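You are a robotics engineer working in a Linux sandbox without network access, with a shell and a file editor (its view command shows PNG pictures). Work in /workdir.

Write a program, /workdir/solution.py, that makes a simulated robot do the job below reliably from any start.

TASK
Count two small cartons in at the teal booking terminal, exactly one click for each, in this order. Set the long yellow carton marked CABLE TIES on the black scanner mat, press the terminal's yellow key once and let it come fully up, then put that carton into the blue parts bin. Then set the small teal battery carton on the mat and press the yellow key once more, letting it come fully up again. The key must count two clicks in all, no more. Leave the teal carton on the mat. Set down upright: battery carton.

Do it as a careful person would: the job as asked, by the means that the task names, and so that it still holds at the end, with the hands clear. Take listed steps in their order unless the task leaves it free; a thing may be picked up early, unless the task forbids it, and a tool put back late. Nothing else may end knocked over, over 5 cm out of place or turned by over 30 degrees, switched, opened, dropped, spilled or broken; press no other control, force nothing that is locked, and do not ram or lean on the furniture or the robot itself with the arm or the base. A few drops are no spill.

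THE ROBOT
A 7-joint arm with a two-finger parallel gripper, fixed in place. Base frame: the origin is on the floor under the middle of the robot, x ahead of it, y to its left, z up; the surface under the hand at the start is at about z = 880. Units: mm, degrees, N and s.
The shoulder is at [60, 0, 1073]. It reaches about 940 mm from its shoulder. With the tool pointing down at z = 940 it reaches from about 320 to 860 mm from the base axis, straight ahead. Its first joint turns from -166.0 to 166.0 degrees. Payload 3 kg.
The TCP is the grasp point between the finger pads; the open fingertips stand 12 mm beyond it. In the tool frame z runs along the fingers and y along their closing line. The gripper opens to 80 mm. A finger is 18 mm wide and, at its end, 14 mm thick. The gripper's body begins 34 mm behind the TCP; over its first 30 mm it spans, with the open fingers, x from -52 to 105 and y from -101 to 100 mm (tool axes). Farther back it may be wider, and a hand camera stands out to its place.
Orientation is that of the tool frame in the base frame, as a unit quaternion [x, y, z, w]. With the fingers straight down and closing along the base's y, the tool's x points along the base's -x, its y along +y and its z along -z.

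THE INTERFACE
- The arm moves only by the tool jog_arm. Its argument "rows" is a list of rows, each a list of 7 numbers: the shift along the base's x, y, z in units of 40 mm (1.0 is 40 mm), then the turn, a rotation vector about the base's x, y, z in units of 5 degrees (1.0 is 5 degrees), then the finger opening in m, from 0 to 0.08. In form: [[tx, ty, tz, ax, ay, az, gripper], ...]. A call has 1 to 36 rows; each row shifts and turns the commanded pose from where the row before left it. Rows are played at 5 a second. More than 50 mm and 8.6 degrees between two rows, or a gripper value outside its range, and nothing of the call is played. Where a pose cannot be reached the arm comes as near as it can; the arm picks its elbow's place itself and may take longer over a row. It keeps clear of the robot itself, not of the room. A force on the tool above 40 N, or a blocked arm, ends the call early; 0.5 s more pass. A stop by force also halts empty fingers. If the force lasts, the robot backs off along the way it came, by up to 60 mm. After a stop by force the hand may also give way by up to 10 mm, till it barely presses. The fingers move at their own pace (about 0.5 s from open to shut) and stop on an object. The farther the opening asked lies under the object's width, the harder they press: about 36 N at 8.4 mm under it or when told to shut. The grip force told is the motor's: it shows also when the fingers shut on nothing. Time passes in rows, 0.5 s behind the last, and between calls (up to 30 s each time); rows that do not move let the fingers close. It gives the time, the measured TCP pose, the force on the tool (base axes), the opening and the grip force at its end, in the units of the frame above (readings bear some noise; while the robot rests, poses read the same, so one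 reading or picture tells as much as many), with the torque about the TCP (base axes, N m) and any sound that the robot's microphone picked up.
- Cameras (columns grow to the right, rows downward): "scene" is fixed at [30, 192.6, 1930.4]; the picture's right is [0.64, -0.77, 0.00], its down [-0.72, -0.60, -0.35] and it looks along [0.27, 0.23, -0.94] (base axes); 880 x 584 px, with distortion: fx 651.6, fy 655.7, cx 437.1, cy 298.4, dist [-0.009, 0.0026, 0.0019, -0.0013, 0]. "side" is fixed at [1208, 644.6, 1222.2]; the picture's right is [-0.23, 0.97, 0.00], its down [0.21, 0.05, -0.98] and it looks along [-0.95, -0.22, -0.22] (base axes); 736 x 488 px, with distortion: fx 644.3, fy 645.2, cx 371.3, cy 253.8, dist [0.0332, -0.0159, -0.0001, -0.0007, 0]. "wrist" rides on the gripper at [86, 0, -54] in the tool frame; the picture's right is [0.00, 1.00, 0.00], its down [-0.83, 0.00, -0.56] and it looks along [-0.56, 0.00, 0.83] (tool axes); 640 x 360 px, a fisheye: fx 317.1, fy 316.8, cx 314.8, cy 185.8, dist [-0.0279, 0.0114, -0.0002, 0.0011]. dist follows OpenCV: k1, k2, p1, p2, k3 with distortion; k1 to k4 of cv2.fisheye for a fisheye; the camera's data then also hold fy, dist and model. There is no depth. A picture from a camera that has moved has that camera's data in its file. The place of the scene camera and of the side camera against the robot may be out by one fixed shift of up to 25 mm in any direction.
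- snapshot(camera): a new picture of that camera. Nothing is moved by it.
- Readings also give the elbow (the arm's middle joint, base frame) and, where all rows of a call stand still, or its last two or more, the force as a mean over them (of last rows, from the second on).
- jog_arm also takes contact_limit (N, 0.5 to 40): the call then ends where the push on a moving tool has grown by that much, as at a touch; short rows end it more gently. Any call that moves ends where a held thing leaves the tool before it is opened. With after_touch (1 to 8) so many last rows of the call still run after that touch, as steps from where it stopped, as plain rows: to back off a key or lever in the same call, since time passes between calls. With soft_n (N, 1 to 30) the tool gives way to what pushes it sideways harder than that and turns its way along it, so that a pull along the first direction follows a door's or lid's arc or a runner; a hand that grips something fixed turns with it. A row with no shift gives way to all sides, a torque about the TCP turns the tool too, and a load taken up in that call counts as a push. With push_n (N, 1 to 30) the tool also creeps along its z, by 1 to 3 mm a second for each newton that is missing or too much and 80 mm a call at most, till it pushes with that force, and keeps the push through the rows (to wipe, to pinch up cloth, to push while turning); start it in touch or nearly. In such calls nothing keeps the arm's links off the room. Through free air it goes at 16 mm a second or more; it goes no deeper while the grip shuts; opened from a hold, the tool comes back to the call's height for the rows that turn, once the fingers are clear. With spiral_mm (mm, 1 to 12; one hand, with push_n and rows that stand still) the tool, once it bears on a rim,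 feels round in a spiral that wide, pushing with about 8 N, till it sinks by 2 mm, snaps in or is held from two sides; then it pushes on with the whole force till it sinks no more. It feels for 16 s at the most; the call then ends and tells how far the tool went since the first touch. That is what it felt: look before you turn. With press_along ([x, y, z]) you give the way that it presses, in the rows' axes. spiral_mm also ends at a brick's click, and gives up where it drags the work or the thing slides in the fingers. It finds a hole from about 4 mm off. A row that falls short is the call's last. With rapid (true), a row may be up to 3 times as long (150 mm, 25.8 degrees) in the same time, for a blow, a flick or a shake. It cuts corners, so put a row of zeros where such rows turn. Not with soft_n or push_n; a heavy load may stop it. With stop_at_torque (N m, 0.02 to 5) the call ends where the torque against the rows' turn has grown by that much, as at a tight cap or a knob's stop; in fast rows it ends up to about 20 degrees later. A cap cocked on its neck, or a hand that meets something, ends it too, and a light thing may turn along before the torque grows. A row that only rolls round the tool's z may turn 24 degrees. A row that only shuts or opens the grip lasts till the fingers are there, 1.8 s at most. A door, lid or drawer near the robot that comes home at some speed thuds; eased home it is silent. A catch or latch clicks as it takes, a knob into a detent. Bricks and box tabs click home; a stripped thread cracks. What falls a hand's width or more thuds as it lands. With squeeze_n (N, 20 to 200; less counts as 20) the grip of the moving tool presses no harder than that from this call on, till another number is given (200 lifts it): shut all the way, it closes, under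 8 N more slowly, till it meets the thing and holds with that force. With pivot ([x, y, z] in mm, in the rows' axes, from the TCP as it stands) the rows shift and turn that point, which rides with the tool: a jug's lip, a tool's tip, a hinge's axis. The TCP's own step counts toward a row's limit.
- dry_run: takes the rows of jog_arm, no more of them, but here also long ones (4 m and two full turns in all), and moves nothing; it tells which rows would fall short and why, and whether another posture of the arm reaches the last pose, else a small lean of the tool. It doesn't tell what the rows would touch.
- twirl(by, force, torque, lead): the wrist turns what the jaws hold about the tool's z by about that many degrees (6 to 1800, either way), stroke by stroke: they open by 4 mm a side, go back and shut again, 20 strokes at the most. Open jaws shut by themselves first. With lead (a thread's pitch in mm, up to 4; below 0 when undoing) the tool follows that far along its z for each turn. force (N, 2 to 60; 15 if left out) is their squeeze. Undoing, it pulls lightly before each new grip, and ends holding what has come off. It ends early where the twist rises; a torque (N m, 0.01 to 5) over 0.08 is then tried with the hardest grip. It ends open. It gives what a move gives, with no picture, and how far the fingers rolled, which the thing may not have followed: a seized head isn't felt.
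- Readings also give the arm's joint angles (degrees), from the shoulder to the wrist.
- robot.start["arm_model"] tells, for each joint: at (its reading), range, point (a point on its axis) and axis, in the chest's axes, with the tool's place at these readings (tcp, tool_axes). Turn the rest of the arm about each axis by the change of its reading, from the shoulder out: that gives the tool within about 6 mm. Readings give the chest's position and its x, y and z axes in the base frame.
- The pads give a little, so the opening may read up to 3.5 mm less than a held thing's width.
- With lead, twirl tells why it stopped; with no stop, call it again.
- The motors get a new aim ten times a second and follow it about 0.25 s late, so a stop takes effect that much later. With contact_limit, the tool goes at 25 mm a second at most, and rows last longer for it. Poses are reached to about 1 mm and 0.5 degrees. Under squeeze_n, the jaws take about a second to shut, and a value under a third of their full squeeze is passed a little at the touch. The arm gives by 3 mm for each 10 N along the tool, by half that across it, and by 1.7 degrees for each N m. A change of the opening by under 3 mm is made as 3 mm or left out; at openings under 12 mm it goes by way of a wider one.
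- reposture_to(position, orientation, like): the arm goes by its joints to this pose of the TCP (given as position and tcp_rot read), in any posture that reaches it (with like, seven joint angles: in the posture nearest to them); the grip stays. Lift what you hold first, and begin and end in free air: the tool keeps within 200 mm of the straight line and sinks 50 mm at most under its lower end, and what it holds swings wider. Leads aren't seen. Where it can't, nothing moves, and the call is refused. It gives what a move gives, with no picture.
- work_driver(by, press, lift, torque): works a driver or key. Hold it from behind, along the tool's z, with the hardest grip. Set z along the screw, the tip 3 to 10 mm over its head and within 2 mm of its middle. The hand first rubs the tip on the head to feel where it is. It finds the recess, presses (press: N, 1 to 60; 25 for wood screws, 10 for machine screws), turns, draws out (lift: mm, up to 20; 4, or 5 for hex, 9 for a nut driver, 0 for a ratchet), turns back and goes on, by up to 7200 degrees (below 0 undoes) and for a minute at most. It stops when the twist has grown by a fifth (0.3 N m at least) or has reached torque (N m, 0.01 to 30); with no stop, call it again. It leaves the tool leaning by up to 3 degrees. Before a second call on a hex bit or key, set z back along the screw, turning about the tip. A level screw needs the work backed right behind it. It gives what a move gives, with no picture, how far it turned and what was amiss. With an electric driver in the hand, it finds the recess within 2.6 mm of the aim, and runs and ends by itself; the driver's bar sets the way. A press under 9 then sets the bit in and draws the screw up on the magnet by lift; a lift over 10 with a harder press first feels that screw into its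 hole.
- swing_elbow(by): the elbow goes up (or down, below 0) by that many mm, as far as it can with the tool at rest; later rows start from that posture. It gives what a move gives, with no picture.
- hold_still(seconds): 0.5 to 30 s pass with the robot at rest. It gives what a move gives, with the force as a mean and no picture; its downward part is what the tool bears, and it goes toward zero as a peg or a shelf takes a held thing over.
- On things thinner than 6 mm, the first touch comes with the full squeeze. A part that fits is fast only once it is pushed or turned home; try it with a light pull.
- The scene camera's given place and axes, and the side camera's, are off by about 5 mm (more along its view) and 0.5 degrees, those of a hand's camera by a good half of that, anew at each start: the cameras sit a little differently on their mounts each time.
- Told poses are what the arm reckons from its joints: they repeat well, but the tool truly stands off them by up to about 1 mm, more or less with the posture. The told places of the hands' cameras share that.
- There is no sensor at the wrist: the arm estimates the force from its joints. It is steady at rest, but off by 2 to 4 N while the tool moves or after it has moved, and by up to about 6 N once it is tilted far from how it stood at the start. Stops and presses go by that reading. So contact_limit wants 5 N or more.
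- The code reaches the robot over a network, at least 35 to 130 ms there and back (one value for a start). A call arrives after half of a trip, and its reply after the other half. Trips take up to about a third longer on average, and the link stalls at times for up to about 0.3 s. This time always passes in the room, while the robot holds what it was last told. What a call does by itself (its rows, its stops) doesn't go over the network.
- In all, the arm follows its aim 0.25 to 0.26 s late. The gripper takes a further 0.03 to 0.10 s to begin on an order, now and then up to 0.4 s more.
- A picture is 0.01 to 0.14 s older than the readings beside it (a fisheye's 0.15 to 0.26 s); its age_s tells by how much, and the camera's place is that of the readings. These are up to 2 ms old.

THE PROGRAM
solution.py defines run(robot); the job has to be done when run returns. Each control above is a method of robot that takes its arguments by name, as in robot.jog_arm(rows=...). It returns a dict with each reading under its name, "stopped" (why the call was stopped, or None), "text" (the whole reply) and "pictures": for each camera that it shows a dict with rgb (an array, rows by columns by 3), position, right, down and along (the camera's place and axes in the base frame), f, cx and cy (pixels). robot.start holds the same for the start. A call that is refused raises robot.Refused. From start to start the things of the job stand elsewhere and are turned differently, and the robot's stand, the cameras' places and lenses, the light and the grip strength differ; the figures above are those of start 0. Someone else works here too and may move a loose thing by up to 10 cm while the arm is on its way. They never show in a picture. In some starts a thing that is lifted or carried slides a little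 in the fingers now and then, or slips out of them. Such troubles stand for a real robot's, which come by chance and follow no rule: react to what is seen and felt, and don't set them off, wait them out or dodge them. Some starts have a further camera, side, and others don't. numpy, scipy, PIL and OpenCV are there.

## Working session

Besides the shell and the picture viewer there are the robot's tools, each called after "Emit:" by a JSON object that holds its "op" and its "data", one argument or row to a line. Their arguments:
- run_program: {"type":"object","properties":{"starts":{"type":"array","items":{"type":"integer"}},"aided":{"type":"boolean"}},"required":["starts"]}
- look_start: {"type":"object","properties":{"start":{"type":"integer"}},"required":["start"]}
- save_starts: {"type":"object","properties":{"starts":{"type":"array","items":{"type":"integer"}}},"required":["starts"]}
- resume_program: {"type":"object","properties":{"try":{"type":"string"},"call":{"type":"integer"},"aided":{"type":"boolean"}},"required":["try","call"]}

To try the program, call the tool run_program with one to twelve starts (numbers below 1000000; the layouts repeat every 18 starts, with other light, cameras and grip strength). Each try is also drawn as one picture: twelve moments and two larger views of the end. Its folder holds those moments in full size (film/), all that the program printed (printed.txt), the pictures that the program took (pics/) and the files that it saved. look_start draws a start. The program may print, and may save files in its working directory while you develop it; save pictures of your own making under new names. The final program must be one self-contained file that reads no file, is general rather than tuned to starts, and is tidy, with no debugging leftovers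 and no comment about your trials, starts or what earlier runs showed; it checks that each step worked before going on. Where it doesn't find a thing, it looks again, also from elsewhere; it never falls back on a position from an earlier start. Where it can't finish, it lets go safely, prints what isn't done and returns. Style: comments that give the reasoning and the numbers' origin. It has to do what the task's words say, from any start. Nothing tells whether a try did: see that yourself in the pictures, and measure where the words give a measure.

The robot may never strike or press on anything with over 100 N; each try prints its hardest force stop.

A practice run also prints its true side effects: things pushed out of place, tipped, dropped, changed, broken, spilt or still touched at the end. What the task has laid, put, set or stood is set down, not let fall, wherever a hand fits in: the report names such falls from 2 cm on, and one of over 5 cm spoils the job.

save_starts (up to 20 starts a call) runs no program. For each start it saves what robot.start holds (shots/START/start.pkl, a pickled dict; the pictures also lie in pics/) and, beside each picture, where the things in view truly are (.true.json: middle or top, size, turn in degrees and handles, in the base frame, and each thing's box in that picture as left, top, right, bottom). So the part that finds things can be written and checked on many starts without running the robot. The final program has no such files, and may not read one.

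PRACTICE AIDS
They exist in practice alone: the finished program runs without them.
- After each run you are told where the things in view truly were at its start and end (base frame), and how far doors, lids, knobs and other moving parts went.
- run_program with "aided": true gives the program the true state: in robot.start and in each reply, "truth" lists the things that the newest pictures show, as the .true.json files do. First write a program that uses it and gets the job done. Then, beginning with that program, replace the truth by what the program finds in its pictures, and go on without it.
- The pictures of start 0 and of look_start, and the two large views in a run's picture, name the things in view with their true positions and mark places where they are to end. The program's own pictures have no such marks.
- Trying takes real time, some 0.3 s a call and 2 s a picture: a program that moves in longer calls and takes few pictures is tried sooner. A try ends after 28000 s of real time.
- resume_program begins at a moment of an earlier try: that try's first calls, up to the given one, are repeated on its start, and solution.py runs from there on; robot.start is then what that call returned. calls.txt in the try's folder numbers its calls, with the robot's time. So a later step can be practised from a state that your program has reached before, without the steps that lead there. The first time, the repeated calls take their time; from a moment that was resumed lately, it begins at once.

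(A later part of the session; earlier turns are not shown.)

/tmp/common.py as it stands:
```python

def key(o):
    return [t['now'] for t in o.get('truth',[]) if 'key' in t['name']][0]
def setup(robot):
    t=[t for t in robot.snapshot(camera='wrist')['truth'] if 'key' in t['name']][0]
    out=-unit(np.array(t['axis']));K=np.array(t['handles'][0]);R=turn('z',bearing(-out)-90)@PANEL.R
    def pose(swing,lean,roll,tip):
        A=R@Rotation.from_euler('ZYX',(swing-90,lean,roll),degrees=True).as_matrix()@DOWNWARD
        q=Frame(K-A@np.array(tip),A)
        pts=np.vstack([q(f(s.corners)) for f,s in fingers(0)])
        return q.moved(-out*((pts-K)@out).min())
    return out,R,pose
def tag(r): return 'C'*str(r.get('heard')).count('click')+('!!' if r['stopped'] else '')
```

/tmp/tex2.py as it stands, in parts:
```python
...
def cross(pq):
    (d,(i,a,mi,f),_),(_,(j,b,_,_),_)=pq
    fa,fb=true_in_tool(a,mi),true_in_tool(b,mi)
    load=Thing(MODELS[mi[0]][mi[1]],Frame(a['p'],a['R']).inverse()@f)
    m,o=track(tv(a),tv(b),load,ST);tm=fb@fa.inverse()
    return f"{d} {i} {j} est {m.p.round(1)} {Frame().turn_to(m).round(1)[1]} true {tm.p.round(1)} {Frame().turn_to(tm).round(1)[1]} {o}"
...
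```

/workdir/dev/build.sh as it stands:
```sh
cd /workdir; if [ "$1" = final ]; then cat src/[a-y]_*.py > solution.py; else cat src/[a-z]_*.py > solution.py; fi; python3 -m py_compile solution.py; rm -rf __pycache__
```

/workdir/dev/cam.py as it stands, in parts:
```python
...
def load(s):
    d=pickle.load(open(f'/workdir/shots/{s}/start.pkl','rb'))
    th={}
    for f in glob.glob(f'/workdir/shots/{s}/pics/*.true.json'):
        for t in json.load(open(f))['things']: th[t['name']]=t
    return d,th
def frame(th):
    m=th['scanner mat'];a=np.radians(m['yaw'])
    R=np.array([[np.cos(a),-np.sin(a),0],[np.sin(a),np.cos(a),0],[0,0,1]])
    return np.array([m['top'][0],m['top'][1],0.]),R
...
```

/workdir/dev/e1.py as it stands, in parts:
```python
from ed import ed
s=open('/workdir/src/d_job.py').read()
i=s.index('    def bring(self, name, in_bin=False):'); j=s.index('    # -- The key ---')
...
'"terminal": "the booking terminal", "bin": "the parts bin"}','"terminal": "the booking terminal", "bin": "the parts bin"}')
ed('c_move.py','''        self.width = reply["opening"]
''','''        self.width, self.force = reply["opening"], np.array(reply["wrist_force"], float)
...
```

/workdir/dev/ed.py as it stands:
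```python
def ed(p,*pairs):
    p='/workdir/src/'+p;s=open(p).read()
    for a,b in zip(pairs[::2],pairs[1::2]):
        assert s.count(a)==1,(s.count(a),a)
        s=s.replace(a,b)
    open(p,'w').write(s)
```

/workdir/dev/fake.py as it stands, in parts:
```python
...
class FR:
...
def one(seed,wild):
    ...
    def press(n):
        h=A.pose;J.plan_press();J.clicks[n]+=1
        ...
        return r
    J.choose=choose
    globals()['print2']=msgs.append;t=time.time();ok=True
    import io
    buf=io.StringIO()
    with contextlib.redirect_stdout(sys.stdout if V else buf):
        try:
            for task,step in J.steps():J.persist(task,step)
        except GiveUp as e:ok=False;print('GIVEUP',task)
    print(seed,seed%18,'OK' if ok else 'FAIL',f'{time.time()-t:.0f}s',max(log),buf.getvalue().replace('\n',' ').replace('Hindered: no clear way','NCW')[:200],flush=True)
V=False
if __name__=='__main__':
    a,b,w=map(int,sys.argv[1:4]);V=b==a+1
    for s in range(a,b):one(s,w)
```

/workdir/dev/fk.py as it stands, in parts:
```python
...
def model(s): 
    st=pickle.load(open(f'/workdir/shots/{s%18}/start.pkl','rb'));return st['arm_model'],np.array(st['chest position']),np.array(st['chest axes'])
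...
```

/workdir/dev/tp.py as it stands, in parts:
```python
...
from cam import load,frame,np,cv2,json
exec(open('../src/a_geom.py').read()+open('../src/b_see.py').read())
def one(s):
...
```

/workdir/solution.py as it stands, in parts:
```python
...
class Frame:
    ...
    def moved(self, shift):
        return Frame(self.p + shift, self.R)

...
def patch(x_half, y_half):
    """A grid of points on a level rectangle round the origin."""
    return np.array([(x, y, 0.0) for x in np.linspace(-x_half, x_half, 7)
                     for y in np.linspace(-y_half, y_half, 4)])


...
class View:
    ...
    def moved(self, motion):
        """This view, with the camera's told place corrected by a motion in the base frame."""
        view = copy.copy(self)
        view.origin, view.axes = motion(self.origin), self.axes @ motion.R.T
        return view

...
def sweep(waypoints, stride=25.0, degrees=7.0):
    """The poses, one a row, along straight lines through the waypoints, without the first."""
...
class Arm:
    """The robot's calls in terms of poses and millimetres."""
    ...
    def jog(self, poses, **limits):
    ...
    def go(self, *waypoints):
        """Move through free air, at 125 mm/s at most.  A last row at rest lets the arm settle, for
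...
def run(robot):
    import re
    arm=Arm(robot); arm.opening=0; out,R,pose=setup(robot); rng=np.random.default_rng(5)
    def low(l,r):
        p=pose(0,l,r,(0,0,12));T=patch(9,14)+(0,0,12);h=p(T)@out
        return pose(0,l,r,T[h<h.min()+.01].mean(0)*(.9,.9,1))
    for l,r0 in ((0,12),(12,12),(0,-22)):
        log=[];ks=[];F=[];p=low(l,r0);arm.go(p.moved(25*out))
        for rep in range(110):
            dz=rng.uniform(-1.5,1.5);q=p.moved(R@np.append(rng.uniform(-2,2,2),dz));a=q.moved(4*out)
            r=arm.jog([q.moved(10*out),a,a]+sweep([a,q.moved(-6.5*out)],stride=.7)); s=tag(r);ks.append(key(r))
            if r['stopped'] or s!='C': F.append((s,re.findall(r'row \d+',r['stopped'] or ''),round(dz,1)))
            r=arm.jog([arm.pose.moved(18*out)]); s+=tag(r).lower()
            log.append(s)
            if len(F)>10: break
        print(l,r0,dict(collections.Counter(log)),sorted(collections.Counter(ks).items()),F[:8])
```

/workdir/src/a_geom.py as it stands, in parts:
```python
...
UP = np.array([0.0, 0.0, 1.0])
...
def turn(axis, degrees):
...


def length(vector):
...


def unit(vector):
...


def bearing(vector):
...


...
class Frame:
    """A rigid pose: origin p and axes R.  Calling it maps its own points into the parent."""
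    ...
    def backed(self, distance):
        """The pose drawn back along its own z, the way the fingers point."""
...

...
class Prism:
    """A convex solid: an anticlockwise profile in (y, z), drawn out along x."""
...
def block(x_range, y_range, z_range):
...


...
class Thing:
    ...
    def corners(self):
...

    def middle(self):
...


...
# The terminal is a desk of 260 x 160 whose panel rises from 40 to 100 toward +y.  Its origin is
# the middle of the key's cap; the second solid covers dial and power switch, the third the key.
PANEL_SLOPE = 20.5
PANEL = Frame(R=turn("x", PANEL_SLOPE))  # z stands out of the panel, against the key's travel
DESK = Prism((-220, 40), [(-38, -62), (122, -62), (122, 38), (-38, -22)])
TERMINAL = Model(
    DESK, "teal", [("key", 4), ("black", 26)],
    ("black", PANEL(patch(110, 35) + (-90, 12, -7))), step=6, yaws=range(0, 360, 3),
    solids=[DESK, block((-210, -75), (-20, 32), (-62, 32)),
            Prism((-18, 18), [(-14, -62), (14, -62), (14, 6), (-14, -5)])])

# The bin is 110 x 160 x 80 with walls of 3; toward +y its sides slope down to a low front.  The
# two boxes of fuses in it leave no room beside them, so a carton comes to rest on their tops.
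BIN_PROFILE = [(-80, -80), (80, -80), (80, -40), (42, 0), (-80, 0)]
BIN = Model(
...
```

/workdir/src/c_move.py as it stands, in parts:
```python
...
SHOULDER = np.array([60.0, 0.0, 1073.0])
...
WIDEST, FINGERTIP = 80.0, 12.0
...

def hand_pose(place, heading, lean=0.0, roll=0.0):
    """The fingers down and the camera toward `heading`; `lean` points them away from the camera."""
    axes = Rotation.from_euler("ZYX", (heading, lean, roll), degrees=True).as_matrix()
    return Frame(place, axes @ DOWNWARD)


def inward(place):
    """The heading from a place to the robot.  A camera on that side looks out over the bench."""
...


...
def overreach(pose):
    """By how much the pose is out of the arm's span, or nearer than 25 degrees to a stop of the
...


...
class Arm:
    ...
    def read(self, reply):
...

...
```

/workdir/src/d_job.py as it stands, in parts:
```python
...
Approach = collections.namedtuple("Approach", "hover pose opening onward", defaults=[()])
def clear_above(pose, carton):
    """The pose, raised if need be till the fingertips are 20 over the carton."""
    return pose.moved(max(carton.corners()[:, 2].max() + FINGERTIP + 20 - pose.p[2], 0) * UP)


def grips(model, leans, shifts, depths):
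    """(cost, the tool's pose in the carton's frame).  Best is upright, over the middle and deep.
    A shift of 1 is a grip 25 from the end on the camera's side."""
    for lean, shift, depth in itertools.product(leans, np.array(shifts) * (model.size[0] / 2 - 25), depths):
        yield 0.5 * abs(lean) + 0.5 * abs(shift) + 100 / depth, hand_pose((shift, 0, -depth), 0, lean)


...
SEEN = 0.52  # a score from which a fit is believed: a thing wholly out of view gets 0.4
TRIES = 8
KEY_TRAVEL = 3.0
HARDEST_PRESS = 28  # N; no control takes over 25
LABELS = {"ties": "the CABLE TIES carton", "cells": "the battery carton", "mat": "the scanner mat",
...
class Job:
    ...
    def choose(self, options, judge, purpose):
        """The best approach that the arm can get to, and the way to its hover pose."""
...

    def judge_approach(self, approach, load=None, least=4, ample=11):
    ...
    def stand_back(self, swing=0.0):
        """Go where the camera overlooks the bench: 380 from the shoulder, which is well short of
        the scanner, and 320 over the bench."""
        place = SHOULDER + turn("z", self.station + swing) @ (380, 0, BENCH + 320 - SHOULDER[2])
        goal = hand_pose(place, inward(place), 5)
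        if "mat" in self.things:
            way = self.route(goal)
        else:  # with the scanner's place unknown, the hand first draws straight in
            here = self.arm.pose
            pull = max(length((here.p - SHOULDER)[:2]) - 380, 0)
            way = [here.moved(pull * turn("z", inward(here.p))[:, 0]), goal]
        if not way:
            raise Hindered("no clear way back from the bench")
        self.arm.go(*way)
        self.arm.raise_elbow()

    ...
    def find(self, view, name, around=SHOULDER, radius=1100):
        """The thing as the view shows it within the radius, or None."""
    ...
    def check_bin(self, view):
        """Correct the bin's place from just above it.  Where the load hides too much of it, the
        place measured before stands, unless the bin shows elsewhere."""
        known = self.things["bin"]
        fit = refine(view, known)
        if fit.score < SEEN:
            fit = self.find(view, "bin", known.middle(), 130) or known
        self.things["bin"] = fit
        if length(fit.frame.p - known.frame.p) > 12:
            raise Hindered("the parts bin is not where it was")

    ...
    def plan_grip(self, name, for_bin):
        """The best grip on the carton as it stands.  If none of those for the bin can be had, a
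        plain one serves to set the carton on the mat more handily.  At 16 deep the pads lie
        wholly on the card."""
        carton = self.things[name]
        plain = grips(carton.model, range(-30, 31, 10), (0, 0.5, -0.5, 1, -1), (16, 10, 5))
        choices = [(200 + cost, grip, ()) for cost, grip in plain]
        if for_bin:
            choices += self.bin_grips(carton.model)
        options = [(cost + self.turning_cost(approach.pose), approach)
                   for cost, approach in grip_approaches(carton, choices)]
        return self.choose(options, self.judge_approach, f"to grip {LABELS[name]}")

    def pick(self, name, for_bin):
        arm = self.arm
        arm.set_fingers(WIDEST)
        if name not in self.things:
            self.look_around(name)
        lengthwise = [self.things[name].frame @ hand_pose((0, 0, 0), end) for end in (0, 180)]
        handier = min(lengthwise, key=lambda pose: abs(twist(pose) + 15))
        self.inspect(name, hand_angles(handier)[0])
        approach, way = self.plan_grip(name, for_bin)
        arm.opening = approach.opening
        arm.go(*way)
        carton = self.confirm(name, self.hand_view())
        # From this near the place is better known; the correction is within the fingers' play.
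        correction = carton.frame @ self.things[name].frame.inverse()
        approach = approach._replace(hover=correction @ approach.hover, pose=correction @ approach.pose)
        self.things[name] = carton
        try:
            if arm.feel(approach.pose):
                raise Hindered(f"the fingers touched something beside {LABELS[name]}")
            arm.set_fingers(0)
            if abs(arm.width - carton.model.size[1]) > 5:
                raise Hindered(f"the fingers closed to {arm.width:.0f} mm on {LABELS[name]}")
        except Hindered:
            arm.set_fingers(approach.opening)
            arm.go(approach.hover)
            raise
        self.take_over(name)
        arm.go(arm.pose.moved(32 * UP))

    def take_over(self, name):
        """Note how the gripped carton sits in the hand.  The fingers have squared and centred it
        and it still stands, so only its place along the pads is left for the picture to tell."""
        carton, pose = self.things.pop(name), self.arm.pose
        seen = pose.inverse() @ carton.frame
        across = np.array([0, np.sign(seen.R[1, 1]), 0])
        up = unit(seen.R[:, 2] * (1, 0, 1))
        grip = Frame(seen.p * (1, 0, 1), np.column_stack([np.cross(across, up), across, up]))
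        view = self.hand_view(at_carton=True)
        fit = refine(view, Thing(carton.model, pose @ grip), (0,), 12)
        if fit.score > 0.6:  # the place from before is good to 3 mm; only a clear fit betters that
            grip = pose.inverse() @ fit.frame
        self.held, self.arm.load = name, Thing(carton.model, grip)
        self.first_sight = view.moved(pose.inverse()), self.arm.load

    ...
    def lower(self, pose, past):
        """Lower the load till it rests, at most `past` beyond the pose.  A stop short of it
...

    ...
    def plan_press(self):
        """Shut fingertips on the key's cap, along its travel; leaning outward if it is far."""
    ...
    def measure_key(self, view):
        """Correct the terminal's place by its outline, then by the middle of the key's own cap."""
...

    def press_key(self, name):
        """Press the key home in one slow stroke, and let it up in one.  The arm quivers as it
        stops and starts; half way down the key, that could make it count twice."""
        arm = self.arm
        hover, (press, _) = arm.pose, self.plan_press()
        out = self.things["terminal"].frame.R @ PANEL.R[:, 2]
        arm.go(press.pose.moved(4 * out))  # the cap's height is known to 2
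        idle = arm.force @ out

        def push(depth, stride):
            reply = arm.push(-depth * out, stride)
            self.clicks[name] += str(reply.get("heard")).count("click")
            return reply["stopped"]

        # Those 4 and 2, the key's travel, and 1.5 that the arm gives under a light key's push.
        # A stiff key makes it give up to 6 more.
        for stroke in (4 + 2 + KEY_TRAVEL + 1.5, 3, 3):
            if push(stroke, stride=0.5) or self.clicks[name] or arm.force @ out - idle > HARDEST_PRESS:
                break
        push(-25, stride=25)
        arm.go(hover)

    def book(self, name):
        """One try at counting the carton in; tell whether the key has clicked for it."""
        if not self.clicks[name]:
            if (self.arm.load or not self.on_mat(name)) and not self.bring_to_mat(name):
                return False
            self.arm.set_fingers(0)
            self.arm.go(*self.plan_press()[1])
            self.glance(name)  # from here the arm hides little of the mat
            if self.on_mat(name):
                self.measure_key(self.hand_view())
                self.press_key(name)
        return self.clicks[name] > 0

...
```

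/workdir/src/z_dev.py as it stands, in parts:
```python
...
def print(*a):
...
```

Emit:
{"op": "resume_program", "data": {
  "try": "019_start123",
  "call": 176,
  "aided": true
}}

```text
start 123: the program ran to its end; ended at 1840 s after 664 calls; force stops 0; side effects: none; picture: runs/028_start123/film.png
truly, at the start (base frame, mm): cable tie box middle [459.0, -88.0, 900.0], turned -138.0 degrees; scanner mat top [628.0, -320.0, 884.0], turned -90.0 degrees; booking terminal scan key middle [710.0, -90.0, 938.0], slid to -0.0 (shut 0.0, open 3.0); parts bin middle [590.0, -600.0, 920.0], turned 90.0 degrees; battery box middle [339.0, -153.0, 907.0], turned 58.0 degrees; marker pen middle [388.0, -530.0, 889.0], turned -20.0 degrees
truly, at the end (base frame, mm): cable tie box middle [578.0, -600.0, 933.0], turned 180.0 degrees; scanner mat top [628.0, -320.0, 884.0], turned -90.0 degrees; booking terminal scan key middle [710.0, -90.0, 938.0], slid to -0.0 (shut 0.0, open 3.0); parts bin middle [590.0, -600.0, 920.0], turned 90.0 degrees; battery box middle [580.0, -321.0, 911.0], turned -30.0 degrees; booking terminal mode dial middle [712.0, 10.0, 947.0], turned to 0.0 degrees (shut 0.0, open 100.0); booking terminal power switch middle [717.0, 100.0, 955.0], turned to 50.0 degrees (shut 0.0, open 50.0); tagged direct box middle [428.0, 100.0, 905.0], turned -90.0 degrees
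truly, parts that move: booking terminal scan key slides from 0 (shut) to 3 (open) mm: -0 at the start, -0 to 3 on the way, -0 at the end; booking terminal mode dial turns from 0 (shut) to 100 (open) degrees: 0 at the start, 0 to 0 on the way, 0 at the end; booking terminal power switch turns from 0 (shut) to 50 (open) degrees: 50 at the start, 50 to 50 on the way, 50 at the end
0 12 {'C': 107, 'CC': 3} [(2.8, 1), (3.0, 109)] [('CC', [], 1.1), ('CC', [], -0.8), ('CC', [], -1.3)]
12 12 {'C': 110} [(2.8, 2), (3.0, 108)] []
0 -22 {'C': 107, 'CC': 3} [(2.4, 1), (2.5, 1), (2.6, 1), (2.8, 1), (2.9, 1), (3.0, 105)] [('CC', [], 0.4), ('CC', [], 0.1), ('CC', [], 1.1)]
```

```bash
cd /workdir && sed -i 's/((0,12),(12,12),(0,-22))/((12,12),(12,-12),(22,12),(-12,12),(7,7))/; s/range(110)/range(140)/; s/default_rng(5)/default_rng(6)/' solution.py && tail -14 solution.py | head -6
```

```text
    arm=Arm(robot); arm.opening=0; out,R,pose=setup(robot); rng=np.random.default_rng(6)
    def low(l,r):
        p=pose(0,l,r,(0,0,12));T=patch(9,14)+(0,0,12);h=p(T)@out
        return pose(0,l,r,T[h<h.min()+.01].mean(0)*(.9,.9,1))
    for l,r0 in ((12,12),(12,-12),(22,12),(-12,12),(7,7)):
        log=[];ks=[];F=[];p=low(l,r0);arm.go(p.moved(25*out))
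```

Emit:
{"op": "resume_program", "data": {
  "try": "019_start123",
  "call": 176,
  "aided": true
}}

```text
start 123: the program ran to its end; ended at 3680 s after 1406 calls; force stops 0; side effects: none; picture: runs/029_start123/film.png
truly, at the start (base frame, mm): cable tie box middle [459.0, -88.0, 900.0], turned -138.0 degrees; scanner mat top [628.0, -320.0, 884.0], turned -90.0 degrees; booking terminal scan key middle [710.0, -90.0, 938.0], slid to -0.0 (shut 0.0, open 3.0); parts bin middle [590.0, -600.0, 920.0], turned 90.0 degrees; battery box middle [339.0, -153.0, 907.0], turned 58.0 degrees; marker pen middle [388.0, -530.0, 889.0], turned -20.0 degrees
truly, at the end (base frame, mm): cable tie box middle [578.0, -600.0, 933.0], turned 180.0 degrees; scanner mat top [628.0, -320.0, 884.0], turned -90.0 degrees; booking terminal scan key middle [710.0, -90.0, 938.0], slid to -0.0 (shut 0.0, open 3.0); parts bin middle [590.0, -600.0, 920.0], turned 90.0 degrees; battery box middle [580.0, -321.0, 911.0], turned -30.0 degrees; booking terminal mode dial middle [712.0, 10.0, 947.0], turned to 0.0 degrees (shut 0.0, open 100.0); booking terminal power switch middle [717.0, 100.0, 955.0], turned to 50.0 degrees (shut 0.0, open 50.0); tagged direct box middle [428.0, 100.0, 905.0], turned -90.0 degrees
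truly, parts that move: booking terminal scan key slides from 0 (shut) to 3 (open) mm: -0 at the start, -0 to 3 on the way, -0 at the end; booking terminal mode dial turns from 0 (shut) to 100 (open) degrees: 0 at the start, 0 to 0 on the way, 0 at the end; booking terminal power switch turns from 0 (shut) to 50 (open) degrees: 50 at the start, 50 to 50 on the way, 50 at the end
12 12 {'C': 140} [(2.6, 1), (2.8, 4), (2.9, 2), (3.0, 133)] []
12 -12 {'C': 139, 'CC': 1} [(3.0, 140)] [('CC', [], 0.2)]
22 12 {'C': 139, 'CC': 1} [(2.9, 1), (3.0, 139)] [('CC', [], 0.9)]
-12 12 {'C': 139, 'CC': 1} [(2.9, 4), (3.0, 136)] [('CC', [], -1.5)]
7 7 {'C': 139, 'CC': 1} [(2.7, 1), (3.0, 139)] [('CC', [], -1.2)]
```

```bash
cd /workdir && cat src/[a-c]_*.py /tmp/common.py > solution.py && cat >> solution.py <<'E'
def run(robot):
    import re
    arm=Arm(robot); arm.opening=0; out,R,pose=setup(robot); rng=np.random.default_rng(7)
    def low(l,r):
        p=pose(0,l,r,(0,0,12));T=patch(9,14)+(0,0,12);h=p(T)@out
        return pose(0,l,r,T[h<h.min()+.01].mean(0)*(.9,.9,1))
    for stride in (1.2,1.8):
        log=[];ks=[];F=[];stops=0
        for rep in range(330):
            if rep%30==0: p=low(rng.choice([10,14,20]),rng.choice([12,-12]));arm.go(p.moved(25*out))
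            dz=rng.uniform(-1.5,1.5);q=p.moved(R@np.append(rng.uniform(-2,2,2),dz));a=q.moved(4*out)
            r=arm.jog([q.moved(10*out),a,a]+sweep([a,q.moved(-6.5*out)],stride=stride)); s=tag(r);ks.append(key(r));stops+=bool(r['stopped'])
            if r['stopped'] or s!='C': F.append((s,re.findall(r'row \d+',r['stopped'] or ''),round(dz,1)))
            r=arm.jog([arm.pose.moved(18*out)]); s+=tag(r).lower()
            log.append(s)
            if len(F)>8 or stops>2: break
        print(stride,dict(collections.Counter(log)),sorted(collections.Counter(ks).items()),F[:8])
        if stops>2: break
E
```

```text
(no output)
```

Emit:
{"op": "resume_program", "data": {
  "try": "019_start123",
  "call": 176,
  "aided": true
}}

```text
start 123: the program ran to its end; ended at 2523 s after 1343 calls; force stops 0; side effects: none; picture: runs/030_start123/film.png
truly, at the start (base frame, mm): cable tie box middle [459.0, -88.0, 900.0], turned -138.0 degrees; scanner mat top [628.0, -320.0, 884.0], turned -90.0 degrees; booking terminal scan key middle [710.0, -90.0, 938.0], slid to -0.0 (shut 0.0, open 3.0); parts bin middle [590.0, -600.0, 920.0], turned 90.0 degrees; battery box middle [339.0, -153.0, 907.0], turned 58.0 degrees; marker pen middle [388.0, -530.0, 889.0], turned -20.0 degrees
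truly, at the end (base frame, mm): cable tie box middle [578.0, -600.0, 933.0], turned 180.0 degrees; scanner mat top [628.0, -320.0, 884.0], turned -90.0 degrees; booking terminal scan key middle [710.0, -90.0, 938.0], slid to -0.0 (shut 0.0, open 3.0); parts bin middle [590.0, -600.0, 920.0], turned 90.0 degrees; battery box middle [580.0, -321.0, 911.0], turned -30.0 degrees; booking terminal mode dial middle [712.0, 10.0, 947.0], turned to 0.0 degrees (shut 0.0, open 100.0); booking terminal power switch middle [717.0, 100.0, 955.0], turned to 50.0 degrees (shut 0.0, open 50.0); tagged direct box middle [428.0, 100.0, 905.0], turned -90.0 degrees
truly, parts that move: booking terminal scan key slides from 0 (shut) to 3 (open) mm: -0 at the start, -0 to 3 on the way, -0 at the end; booking terminal mode dial turns from 0 (shut) to 100 (open) degrees: 0 at the start, 0 to 0 on the way, 0 at the end; booking terminal power switch turns from 0 (shut) to 50 (open) degrees: 50 at the start, 50 to 50 on the way, 50 at the end
1.2 {'C': 329, 'CC': 1} [(2.4, 1), (2.5, 2), (2.6, 1), (2.7, 1), (2.8, 3), (2.9, 9), (3.0, 313)] [('CC', [], 0.3)]
1.8 {'C': 329, 'CC': 1} [(2.2, 1), (2.4, 1), (2.5, 2), (2.6, 4), (2.7, 5), (2.8, 5), (2.9, 14), (3.0, 298)] [('CC', [], -0.2)]
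```

```bash
cd /workdir && python3 - <<'E'
import json,glob
T={}
for f in glob.glob('shots/0/pics/*.true.json'):
    for t in json.load(open(f))['things']:T[t['name']]=t
for k,t in T.items():
    if 'terminal' in k or 'tagged' in k or 'pen' in k: print(k,{a:b for a,b in t.items() if a not in('name','box')})
E
grep -n "def plan_press" -A24 src/d_job.py
```

```text
booking terminal scan key {'centre': [190.0, 660.0, 938.0], 'handles': [[190.0, 658.0, 942.0]], 'moves': 'slides', 'axis': [0.0, 0.35, -0.94], 'now': -0.0, 'shut_open': [0.0, 3.0]}
tagged direct box {'centre': [0.0, 378.0, 905.0], 'size': [80.0, 120.0, 50.0], 'yaw': 0.0, 'tilt': 0, 'foot_top_z': [880.0, 930.0]}
booking terminal power switch {'centre': [0.0, 667.0, 955.0], 'handles': [[0.0, 667.0, 960.0]], 'moves': 'turns', 'axis': [-1.0, 0.0, 0.0], 'pivot': [0.0, 665.0, 938.0], 'now': 50.0, 'shut_open': [0.0, 50.0]}
tagged network switch {'centre': [-230.0, 398.0, 895.0], 'size': [160.0, 100.0, 30.0], 'yaw': 5.0, 'tilt': 0, 'foot_top_z': [880.0, 910.0]}
booking terminal mode dial {'centre': [90.0, 662.0, 947.0], 'handles': [[90.0, 661.0, 950.0]], 'moves': 'turns', 'axis': [0.0, 0.35, -0.94], 'pivot': [90.0, 665.0, 938.0], 'now': 0.0, 'shut_open': [0.0, 100.0]}
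501:    def plan_press(self):
502-        """Shut fingertips on the key's cap, along its travel; leaning outward if it is far."""
503-        panel = self.things["terminal"].frame @ PANEL
504-        outward = turn("z", inward(panel.p))[:, 1]
505-        options = []
506-        for swing, lean in itertools.product((0, 20, -20, 40, -40), (0, 6, 12, 18, 24)):
507-            axes = Rotation.from_rotvec(lean * outward, degrees=True).as_matrix()
508-            pose = Frame(panel.p, axes @ panel.R @ turn("z", swing - 90) @ DOWNWARD)
509-            # Leaning, the fingertips (18 x 28 together) touch first with an edge.
510-            edge = panel.inverse()(pose(patch(9, 14)))[:, 2].min()
511-            pose = pose.backed(FINGERTIP).moved(-edge * panel.R[:, 2])
512-            options.append((0.3 * abs(swing) + lean, Approach(pose.moved(65 * panel.R[:, 2]), pose, 0)))
513-
514-        def judge(press):
515-            if overreach(press.pose.moved(-10 * panel.R[:, 2])):
516-                return np.inf
517-            return self.judge_approach(press._replace(pose=press.pose.moved(14 * panel.R[:, 2])), least=3, ample=6)
518-
519-        return self.choose(options, judge, "to the key")
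520-
521-    def measure_key(self, view):
522-        """Correct the terminal's place by its outline, then by the middle of the key's own cap."""
523-        terminal = refine(view, self.things["terminal"], slack=14)
524-        panel = terminal.frame @ PANEL
525-        grid = np.array([(x, y, 0.0) for x in range(-30, 31) for y in range(-30, 31)])
```

```bash
cd /workdir/dev && python3 - <<'E'
from ed import ed
s=open('/workdir/src/d_job.py').read()
a=s.index('    def plan_press(self):');b=s.index('    def measure_key(')
s=s[:a]+'''    def plan_press(self):
        """One corner of the shut fingertips on the middle of the key's cap: laid flat, they would
        meet the key's stop with a jolt.  The hand leans outward, and by choice away from the dial."""
        panel = self.things["terminal"].frame @ PANEL
        out, options = panel.R[:, 2], []
        for swing, lean, roll in itertools.product((0, 20, -20, 40, -40), (12, 18, 24, 30), (-12, 12)):
            tilted = hand_pose((0, 0, 0), swing - 90, lean, roll)
            pose = panel @ tilted.moved(-lowest_tip(tilted, opening=0))
            options.append((0.3 * abs(swing) + lean + 0.5 * roll,
                            Approach(pose.moved(65 * out), pose.moved(OVER_KEY * out), 0)))

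        def judge(press):
            if overreach(press.pose.moved(-sum(KEY_STROKES) * out)):
                return np.inf
            return self.judge_approach(press, least=OVER_KEY - 1, ample=OVER_KEY)

        return self.choose(options, judge, "to the key")

'''+s[b:]
a=s.index('    def press_key(self, name):');b=s.index('    def book(')
s=s[:a]+'''    def press_key(self, name):
        """Press the key home in one even stroke (7 mm/s), and let it up in one.  The arm quivers
        as it stops and starts; half way down the key, that could make it count twice."""
        arm = self.arm
        hover, (press, _) = arm.pose, self.plan_press()
        out = self.things["terminal"].frame.R @ PANEL.R[:, 2]
        arm.go(press.pose)
        idle = arm.force @ out

        def push(depth, stride):
            reply = arm.push(-depth * out, stride)
            self.clicks[name] += str(reply.get("heard")).count("click")
            return reply["stopped"]

        for stroke in KEY_STROKES:
            if push(stroke, stride=1.4) or self.clicks[name] or arm.force @ out - idle > HARDEST_PRESS:
                break
        push(-25, stride=25)
        arm.go(hover)

'''+s[b:]
open('/workdir/src/d_job.py','w').write(s)
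ed('d_job.py',
'''KEY_TRAVEL = 3.0
''','''OVER_KEY = 4.0  # where the stroke begins; the cap's height is known to 2
# The first stroke covers those 4 and 2, the key's travel of 3, and 2 that the arm gives under a
# light push.  The others follow only if there was no click: a stiff key makes it give 6 more.
KEY_STROKES = (OVER_KEY + 2 + 3 + 2, 3, 3)
''',
'TRIES = 8\n','TRIES = 12  # for each step; every slip of a carton uses one up\n',
'''    return pose.moved(max(carton.corners()[:, 2].max() + FINGERTIP + 20 - pose.p[2], 0) * UP)
''','''    return pose.moved(max(carton.corners()[:, 2].max() + 20 - lowest_tip(pose, WIDEST)[2], 0) * UP)
''',
'''def grips(model, leans, shifts, depths):''','''def grips(model, leans, shifts, depths, rolls=(0,)):''',
'''    for lean, shift, depth in itertools.product(leans, np.array(shifts) * (model.size[0] / 2 - 25), depths):
        yield 0.5 * abs(lean) + 0.5 * abs(shift) + 100 / depth, hand_pose((shift, 0, -depth), 0, lean)
''','''    shifts = np.array(shifts) * (model.size[0] / 2 - 25)
    for lean, shift, depth, roll in itertools.product(leans, shifts, depths, rolls):
        yield (0.5 * abs(lean) + 0.5 * abs(shift) + 100 / depth + 4 * abs(roll),
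               hand_pose((shift, 0, -depth), 0, lean, roll))
''',
'''        plain one serves to set the carton on the mat more handily.  At 16 deep the pads lie
        wholly on the card."""
''','''        plain one serves to set the carton on the mat more handily.  At 16 deep the pads lie
        wholly on the card.  A far carton that lies across the reach takes a rolled hand; at
        over 20 degrees the lower finger would meet the bench."""
''',
'''        choices = [(200 + cost, grip, ()) for cost, grip in plain]
''','''        rolled = grips(carton.model, (0, 15, -15), (0, 1, -1), (8, 4), (10, -10, 15, -15, 20, -20))
        choices = [(200 + cost, grip, ()) for cost, grip in (*plain, *rolled)]
''',
'''            if abs(arm.width - carton.model.size[1]) > 5:
''','''            # Rolled pads, 30 long, may hold the carton without lying flat on it.
            if not -5 < arm.width - carton.model.size[1] < 5 + 30 * abs(arm.pose.R[2, 1]):
''',
'''        across = np.array([0, np.sign(seen.R[1, 1]), 0])
        up = unit(seen.R[:, 2] * (1, 0, 1))
        grip = Frame(seen.p * (1, 0, 1), np.column_stack([np.cross(across, up), across, up]))
''','''        up = seen.R[:, 2]
        along = unit(np.cross((0, np.sign(seen.R[1, 1]), 0), up))
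        grip = Frame(seen.p * (1, 0, 1), np.column_stack([along, np.cross(up, along), up]))
''',
'''        else:  # with the scanner's place unknown, the hand first draws straight in
            here = self.arm.pose
            pull = max(length((here.p - SHOULDER)[:2]) - 380, 0)
            way = [here.moved(pull * turn("z", inward(here.p))[:, 0]), goal]
''','''        else:
            # With the scanner's place unknown, the hand first draws straight in, as far as the
            # arm's own body lets it.  Lower down, the hand has more room under the forearm.
            here = self.arm.pose
            pull = max(length((here.p - SHOULDER)[:2]) - 380, 0) * turn("z", inward(here.p))[:, 0]
            ways = ([here.moved(share * pull + (place[2] - sink - here.p[2]) * UP), goal]
                    for share in (1, 0.5, 0) for sink in (0, 60))
            way = next(filter(self.arm.can_follow, ways), None)
''')
ed('c_move.py','''def hand_pose(place, heading''','''def lowest_tip(pose, opening):
    """The lowest corner of the fingertips, which are 18 wide and 14 thick."""
    return min(pose(patch(9, opening / 2 + 14) + (0, 0, FINGERTIP)), key=lambda point: point[2])


def hand_pose(place, heading''')
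ed('a_geom.py','''# the middle of the key's cap; the second solid covers dial and power switch, the third the key.
''','''# the middle of the key's cap, which stands 7 out of the panel.
''',
'''DESK = Prism((-220, 40), [(-38, -62), (122, -62), (122, 38), (-38, -22)])
''','''DESK = Prism((-220, 40), [(-38, -62), (122, -62), (122, 38), (-38, -22)])


def control(x_range, y_range, top):
    """The room that a control takes on the panel, in the panel's axes."""
    (y0, y1), foot = y_range, -7
    return Prism(x_range, PANEL([(0, y0, foot), (0, y1, foot), (0, y1, top), (0, y0, top)])[:, 1:])


''',
'''    solids=[DESK, block((-210, -75), (-20, 32), (-62, 32)),
            Prism((-18, 18), [(-14, -62), (14, -62), (14, 6), (-14, -5)])])
''','''    # Key, mode dial and power switch; the last two are taken 10 higher, for the key's stroke.
    solids=[DESK, control((-16, 16), (-14, 14), 0), control((-124, -76), (-22, 28), 22),
            control((-208, -172), (-20, 32), 36)])
''')
E
grep -n "backed" ../src/*.py; sed -n '/start 243/,$p' /dev/null; grep -v " jog n\|find radi" ../runs/025_start243/dev.txt | sed -n '22,100p' | cut -c1-150
```

```text
../src/a_geom.py:84:    def backed(self, distance):
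  58.2 choose to look from: [844.0, -103.0, 1092.0] [200.0, 12.0, 0.0] tw-27 sp697
  65.4 elbow 14->14 tcp moved 0.2
  65.4 find fish #12 ('bin', 0) s0.84 [912.3, -77.7, 960.0] [-44.5, 0.0, 0.0]
  67.0 choose to look from: [656.0, 100.0, 1005.0] [195.0, 24.0, 0.0] tw-6 sp448
  70.7 find fish #13 ('ties', 0) s1.00 [707.5, 113.3, 924.0] [15.0, 0.0, 0.0]
  70.7 choose to grip the CABLE TIES carton: [708.0, 113.0, 919.0] [195.0, 30.0, 0.0] tw-5 sp478
  75.8   confirm #14 ('ties', 0) s0.98 [705.9, 113.7, 924.0] [15.2, 0.0, 0.0] gap 1.7
  79.8   take_over #15 ('ties', 0) s0.72 [706.7, 113.9, 924.0] [15.2, 0.0, -0.2] gap 0.8
  79.8 take_over load [-3.1, -0.0, -3.3] [180.0, -30.2, 180.0]
  81.3 jog !! Slipped('the carton left the fingers') ('stopped in row 3: the held thing left the tool; the commanded pose is now the measured one', 40
The fingers have lost the CABLE TIES carton.
  84.0 choose to look from: [839.0, -104.0, 1092.0] [200.0, 12.0, 0.0] tw-27 sp693
  89.2 elbow 10->11 tcp moved 0.2
  89.2 find fish #16 ('bin', 0) s0.86 [912.4, -77.5, 960.0] [-44.6, 0.0, 0.0]
  90.5 choose to look from: [655.0, 100.0, 1005.0] [195.0, 24.0, 0.0] tw-6 sp448
  94.2 find fish #17 ('ties', 0) s1.00 [706.0, 113.6, 924.0] [15.1, 0.0, 0.0]
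  94.2 choose to grip the CABLE TIES carton: [706.0, 114.0, 919.0] [195.0, 30.0, 0.0] tw-5 sp477
  99.1   confirm #18 ('ties', 0) s0.98 [704.9, 113.5, 924.0] [15.2, 0.0, 0.0] gap 1.1
 103.2   take_over #19 ('ties', 0) s0.61 [707.0, 113.6, 924.0] [15.0, 0.0, 0.0] gap 2.1
 103.2 take_over load [-3.8, -0.0, -2.7] [180.0, -29.9, 180.0]
 104.4 choose into the bin: [905.0, -85.0, 953.0] [225.0, 30.0, 0.0] tw-51 sp705
 107.1 jog !! Slipped('the carton left the fingers') ('stopped in row 5: the held thing left the tool; the commanded pose is now the measured one', 25
The fingers have lost the CABLE TIES carton.
 108.1 choose to look from: [839.0, -104.0, 1092.0] [200.0, 12.0, 0.0] tw-27 sp693
 111.2 find fish #21 ('bin', 0) s0.91 [912.7, -77.6, 960.0] [-44.7, 0.0, 0.0]
 112.5 choose to look from: [705.0, 3.0, 1005.0] [209.0, 24.0, 0.0] tw-29 sp498
 115.4 find fish #22 ('ties', 0) s0.93 [727.5, 70.9, 924.0] [24.8, 0.0, 0.0]
 115.4 choose to look from: [682.0, 46.0, 1005.0] [209.0, 24.0, 0.0] tw-25 sp474
 117.2 find fish #23 ('ties', 0) s1.00 [728.5, 70.9, 924.0] [24.8, 0.0, 0.0]
 117.2 choose to grip the CABLE TIES carton: [729.0, 71.0, 919.0] [205.0, 30.0, 0.0] tw-19 sp498
 122.2   confirm #24 ('ties', 0) s0.98 [727.2, 69.9, 924.0] [25.0, 0.0, 0.0] gap 1.6
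 126.3   take_over #25 ('ties', 0) s0.48 [729.1, 70.7, 924.0] [25.2, 0.0, -0.0] gap 2.0
 126.3 take_over load [-2.4, 0.0, -5.0] [180.0, -29.9, 180.0]
 127.5 choose into the bin: [906.0, -85.0, 951.0] [225.0, 30.0, 0.0] tw-51 sp705
 130.5 jog !! Slipped('the carton left the fingers') ('stopped in row 5: the held thing left the tool; the commanded pose is now the measured one', 15
The fingers have lost the CABLE TIES carton.
 131.7 choose to look from: [840.0, -104.0, 1092.0] [200.0, 12.0, 0.0] tw-27 sp693
 133.9 find fish #27 ('bin', 0) s0.93 [912.4, -77.6, 960.0] [-44.6, 0.0, 0.0]
 135.2 choose to look from: [735.0, -53.0, 1005.0] [218.0, 24.0, 0.0] tw-42 sp542
 137.2 find fish #28 ('ties', 0) s0.93 [753.2, 18.1, 924.0] [32.8, 0.0, 0.0]
 137.2 choose to look from: [712.0, -14.0, 1005.0] [218.0, 24.0, 0.0] tw-39 sp514
 139.0 find fish #29 ('ties', 0) s0.98 [754.4, 19.3, 924.0] [32.9, 0.0, 0.0]
 139.0 choose to grip the CABLE TIES carton: [754.0, 19.0, 908.0] [213.0, 0.0, 0.0] tw-31 sp608
 144.5   confirm #30 ('ties', 0) s0.98 [753.4, 19.4, 924.0] [32.9, 0.0, 0.0] gap 1.0
 149.4   take_over #31 ('ties', 0) s0.68 [754.3, 19.5, 924.0] [32.8, 0.0, -0.1] gap 0.8
 149.4 take_over load [-0.4, 0.0, -15.3] [180.0, -0.2, 180.0]
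Hindered: no clear way into the bin.
 150.6 choose onto the mat: [706.0, 112.0, 909.0] [195.0, 0.0, 0.0] tw-5 sp568
 155.7   print s0.96 moved [-0.0, -0.0, -0.0] [0.0, 0.0, 0.0]
 155.7 check_load False #34 ('ties', 0) s1.00 [705.3, 112.1, 956.5] [15.4, 0.1, 0.1]
 162.0 choose to look from: [655.0, 104.0, 1005.0] [190.0, 24.0, 0.0] tw0 sp448
 163.6 find fish #35 ('ties', 0) s1.00 [706.9, 112.6, 924.0] [15.0, 0.0, 0.0]
 163.6 choose to look from: [839.0, -104.0, 1092.0] [200.0, 12.0, 0.0] tw-27 sp693
 167.9 find fish #36 ('bin', 0) s0.91 [912.2, -77.3, 960.0] [-44.7, 0.0, 0.0]
 169.4 choose to look from: [656.0, 99.0, 1005.0] [195.0, 24.0, 0.0] tw-6 sp449
 172.9 find fish #37 ('ties', 0) s1.00 [706.6, 112.8, 924.0] [15.0, 0.0, 0.0]
 172.9 choose to grip the CABLE TIES carton: [707.0, 113.0, 919.0] [195.0, 30.0, 0.0] tw-5 sp477
 177.5   confirm #38 ('ties', 0) s0.98 [706.5, 112.1, 924.0] [15.1, 0.0, 0.0] gap 0.7
 181.8   take_over #39 ('ties', 0) s0.91 [706.7, 112.5, 924.0] [15.0, 0.0, -0.2] gap 0.3
 181.8 take_over load [-3.0, 0.0, -3.3] [180.0, -29.9, 180.0]
 183.1 choose into the bin: [905.0, -84.0, 953.0] [225.0, 30.0, 0.0] tw-51 sp705
 187.6   print s0.99 moved [0.0, -0.0, 1.0] [-0.0, 1.3, 0.0]
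 187.6 check_load False #41 ('ties', 0) s1.00 [905.6, -83.0, 1010.0] [45.0, -0.1, -0.3]
 187.6   check_bin #41 ('bin', 0) s0.46 [910.9, -77.7, 960.0] [-45.8, 0.0, 0.0] gap 1.4
 187.6 find fish #41 ('bin', 0) s0.56 [862.7, -124.7, 960.0] [-45.0, 0.0, 0.0]
Hindered: the parts bin is not where it was.
 187.6 choose onto the mat: [705.0, 112.0, 920.0] [195.0, 30.0, 0.0] tw-5 sp476
 194.2   print s0.98 moved [0.0, -0.0, 1.0] [-0.0, 1.3, 0.0]
 194.2 check_load False #43 ('ties', 0) s1.00 [706.9, 112.4, 956.8] [15.4, 0.2, -0.1]
 200.8 choose to look from: [655.0, 104.0, 1005.0] [190.0, 24.0, 0.0] tw0 sp448
 202.2 find fish #44 ('ties', 0) s1.00 [706.4, 113.6, 924.0] [15.0, 0.0, 0.0]
 202.2 choose to look from: [786.0, -113.0, 1092.0] [171.0, 12.0, 0.0] tw0 sp639
 206.4 find fish #45 ('bin', 0) s0.82 [912.3, -77.5, 960.0] [-44.8, 0.0, 0.0]
 206.4 choose to look from: [839.0, -104.0, 1092.0] [200.0, 12.0, 0.0] tw-27 sp693
 208.7 find fish #46 ('bin', 0) s0.90 [911.1, -77.1, 960.0] [-44.9, 0.0, 0.0]
 210.1 choose to look from: [656.0, 100.0, 1005.0] [195.0, 24.0, 0.0] tw-6 sp448
 213.8 find fish #47 ('ties', 0) s1.00 [706.1, 113.5, 924.0] [15.1, 0.0, 0.0]
 213.8 choose to grip the CABLE TIES carton: [706.0, 114.0, 919.0] [195.0, 30.0, 0.0] tw-5 sp477
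 218.4   confirm #48 ('ties', 0) s0.98 [705.7, 113.2, 924.0] [15.2, 0.0, 0.0] gap 0.5
```

```bash
cd /workdir/dev && python3 - <<'E'
from ed import ed
ed('a_geom.py','''    def backed(self, distance):
        """The pose drawn back along its own z, the way the fingers point."""
        return self.moved(-distance * self.R[:, 2])

''','')
ed('d_job.py','''        place measured before stands, unless the bin shows elsewhere."""''','''        place measured before stands, unless the bin shows clearly better elsewhere."""''',
'''            fit = self.find(view, "bin", known.middle(), 130) or known
''','''            other = self.find(view, "bin", known.middle(), 130)
            fit = other if other and other.score > fit.score + 0.15 else known
''')
E
python3 - <<'E'
s=open('/workdir/dev/fake.py').read()
s=s.replace("    for s in range(a,b):one(s,w)","    for s in range(a,b,int(sys.argv[4]) if len(sys.argv)>4 else 1):one(s,w)")
s=s.replace("""except GiveUp as e:ok=False;print('GIVEUP',task)""","""except GiveUp as e:ok=False;print('GIVEUP',task)""")
s=s.replace("""buf.getvalue().replace('\\n',' ').replace('Hindered: no clear way','NCW')[:200],flush=True)""","""buf.getvalue().replace('\\n',' ').replace('Hindered: no clear way','NCW')[:110],'' if ok else {k:(W[k].frame.p[:2].round().tolist(),round(bearing(W[k].frame.R[:,0])),round(length(W[k].frame.p[:2]))) for k in('ties','cells','bin')},flush=True)""")
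open('/workdir/dev/fake.py','w').write(s)
E
export OMP_NUM_THREADS=1; (timeout 560 python3 fake.py 0 54 1 > /tmp/f1 2>&1 & timeout 560 python3 fake.py 11 740 1 18 > /tmp/f2 2>&1; wait); grep -c OK /tmp/f1 /tmp/f2; grep -h -v OK /tmp/f1 /tmp/f2; grep -h NCW /tmp/f1 /tmp/f2 | grep OK | cut -c1-150
```

```text
/tmp/f1:54
/tmp/f2:41
48 12 OK 14s (0.9, 'into the bin') NCW into the bin.  
53 17 OK 5s (0.2, 'onto the mat') NCW into the bin.  
```

```bash
cd /workdir && sh dev/build.sh
```

```text
(no output)
```

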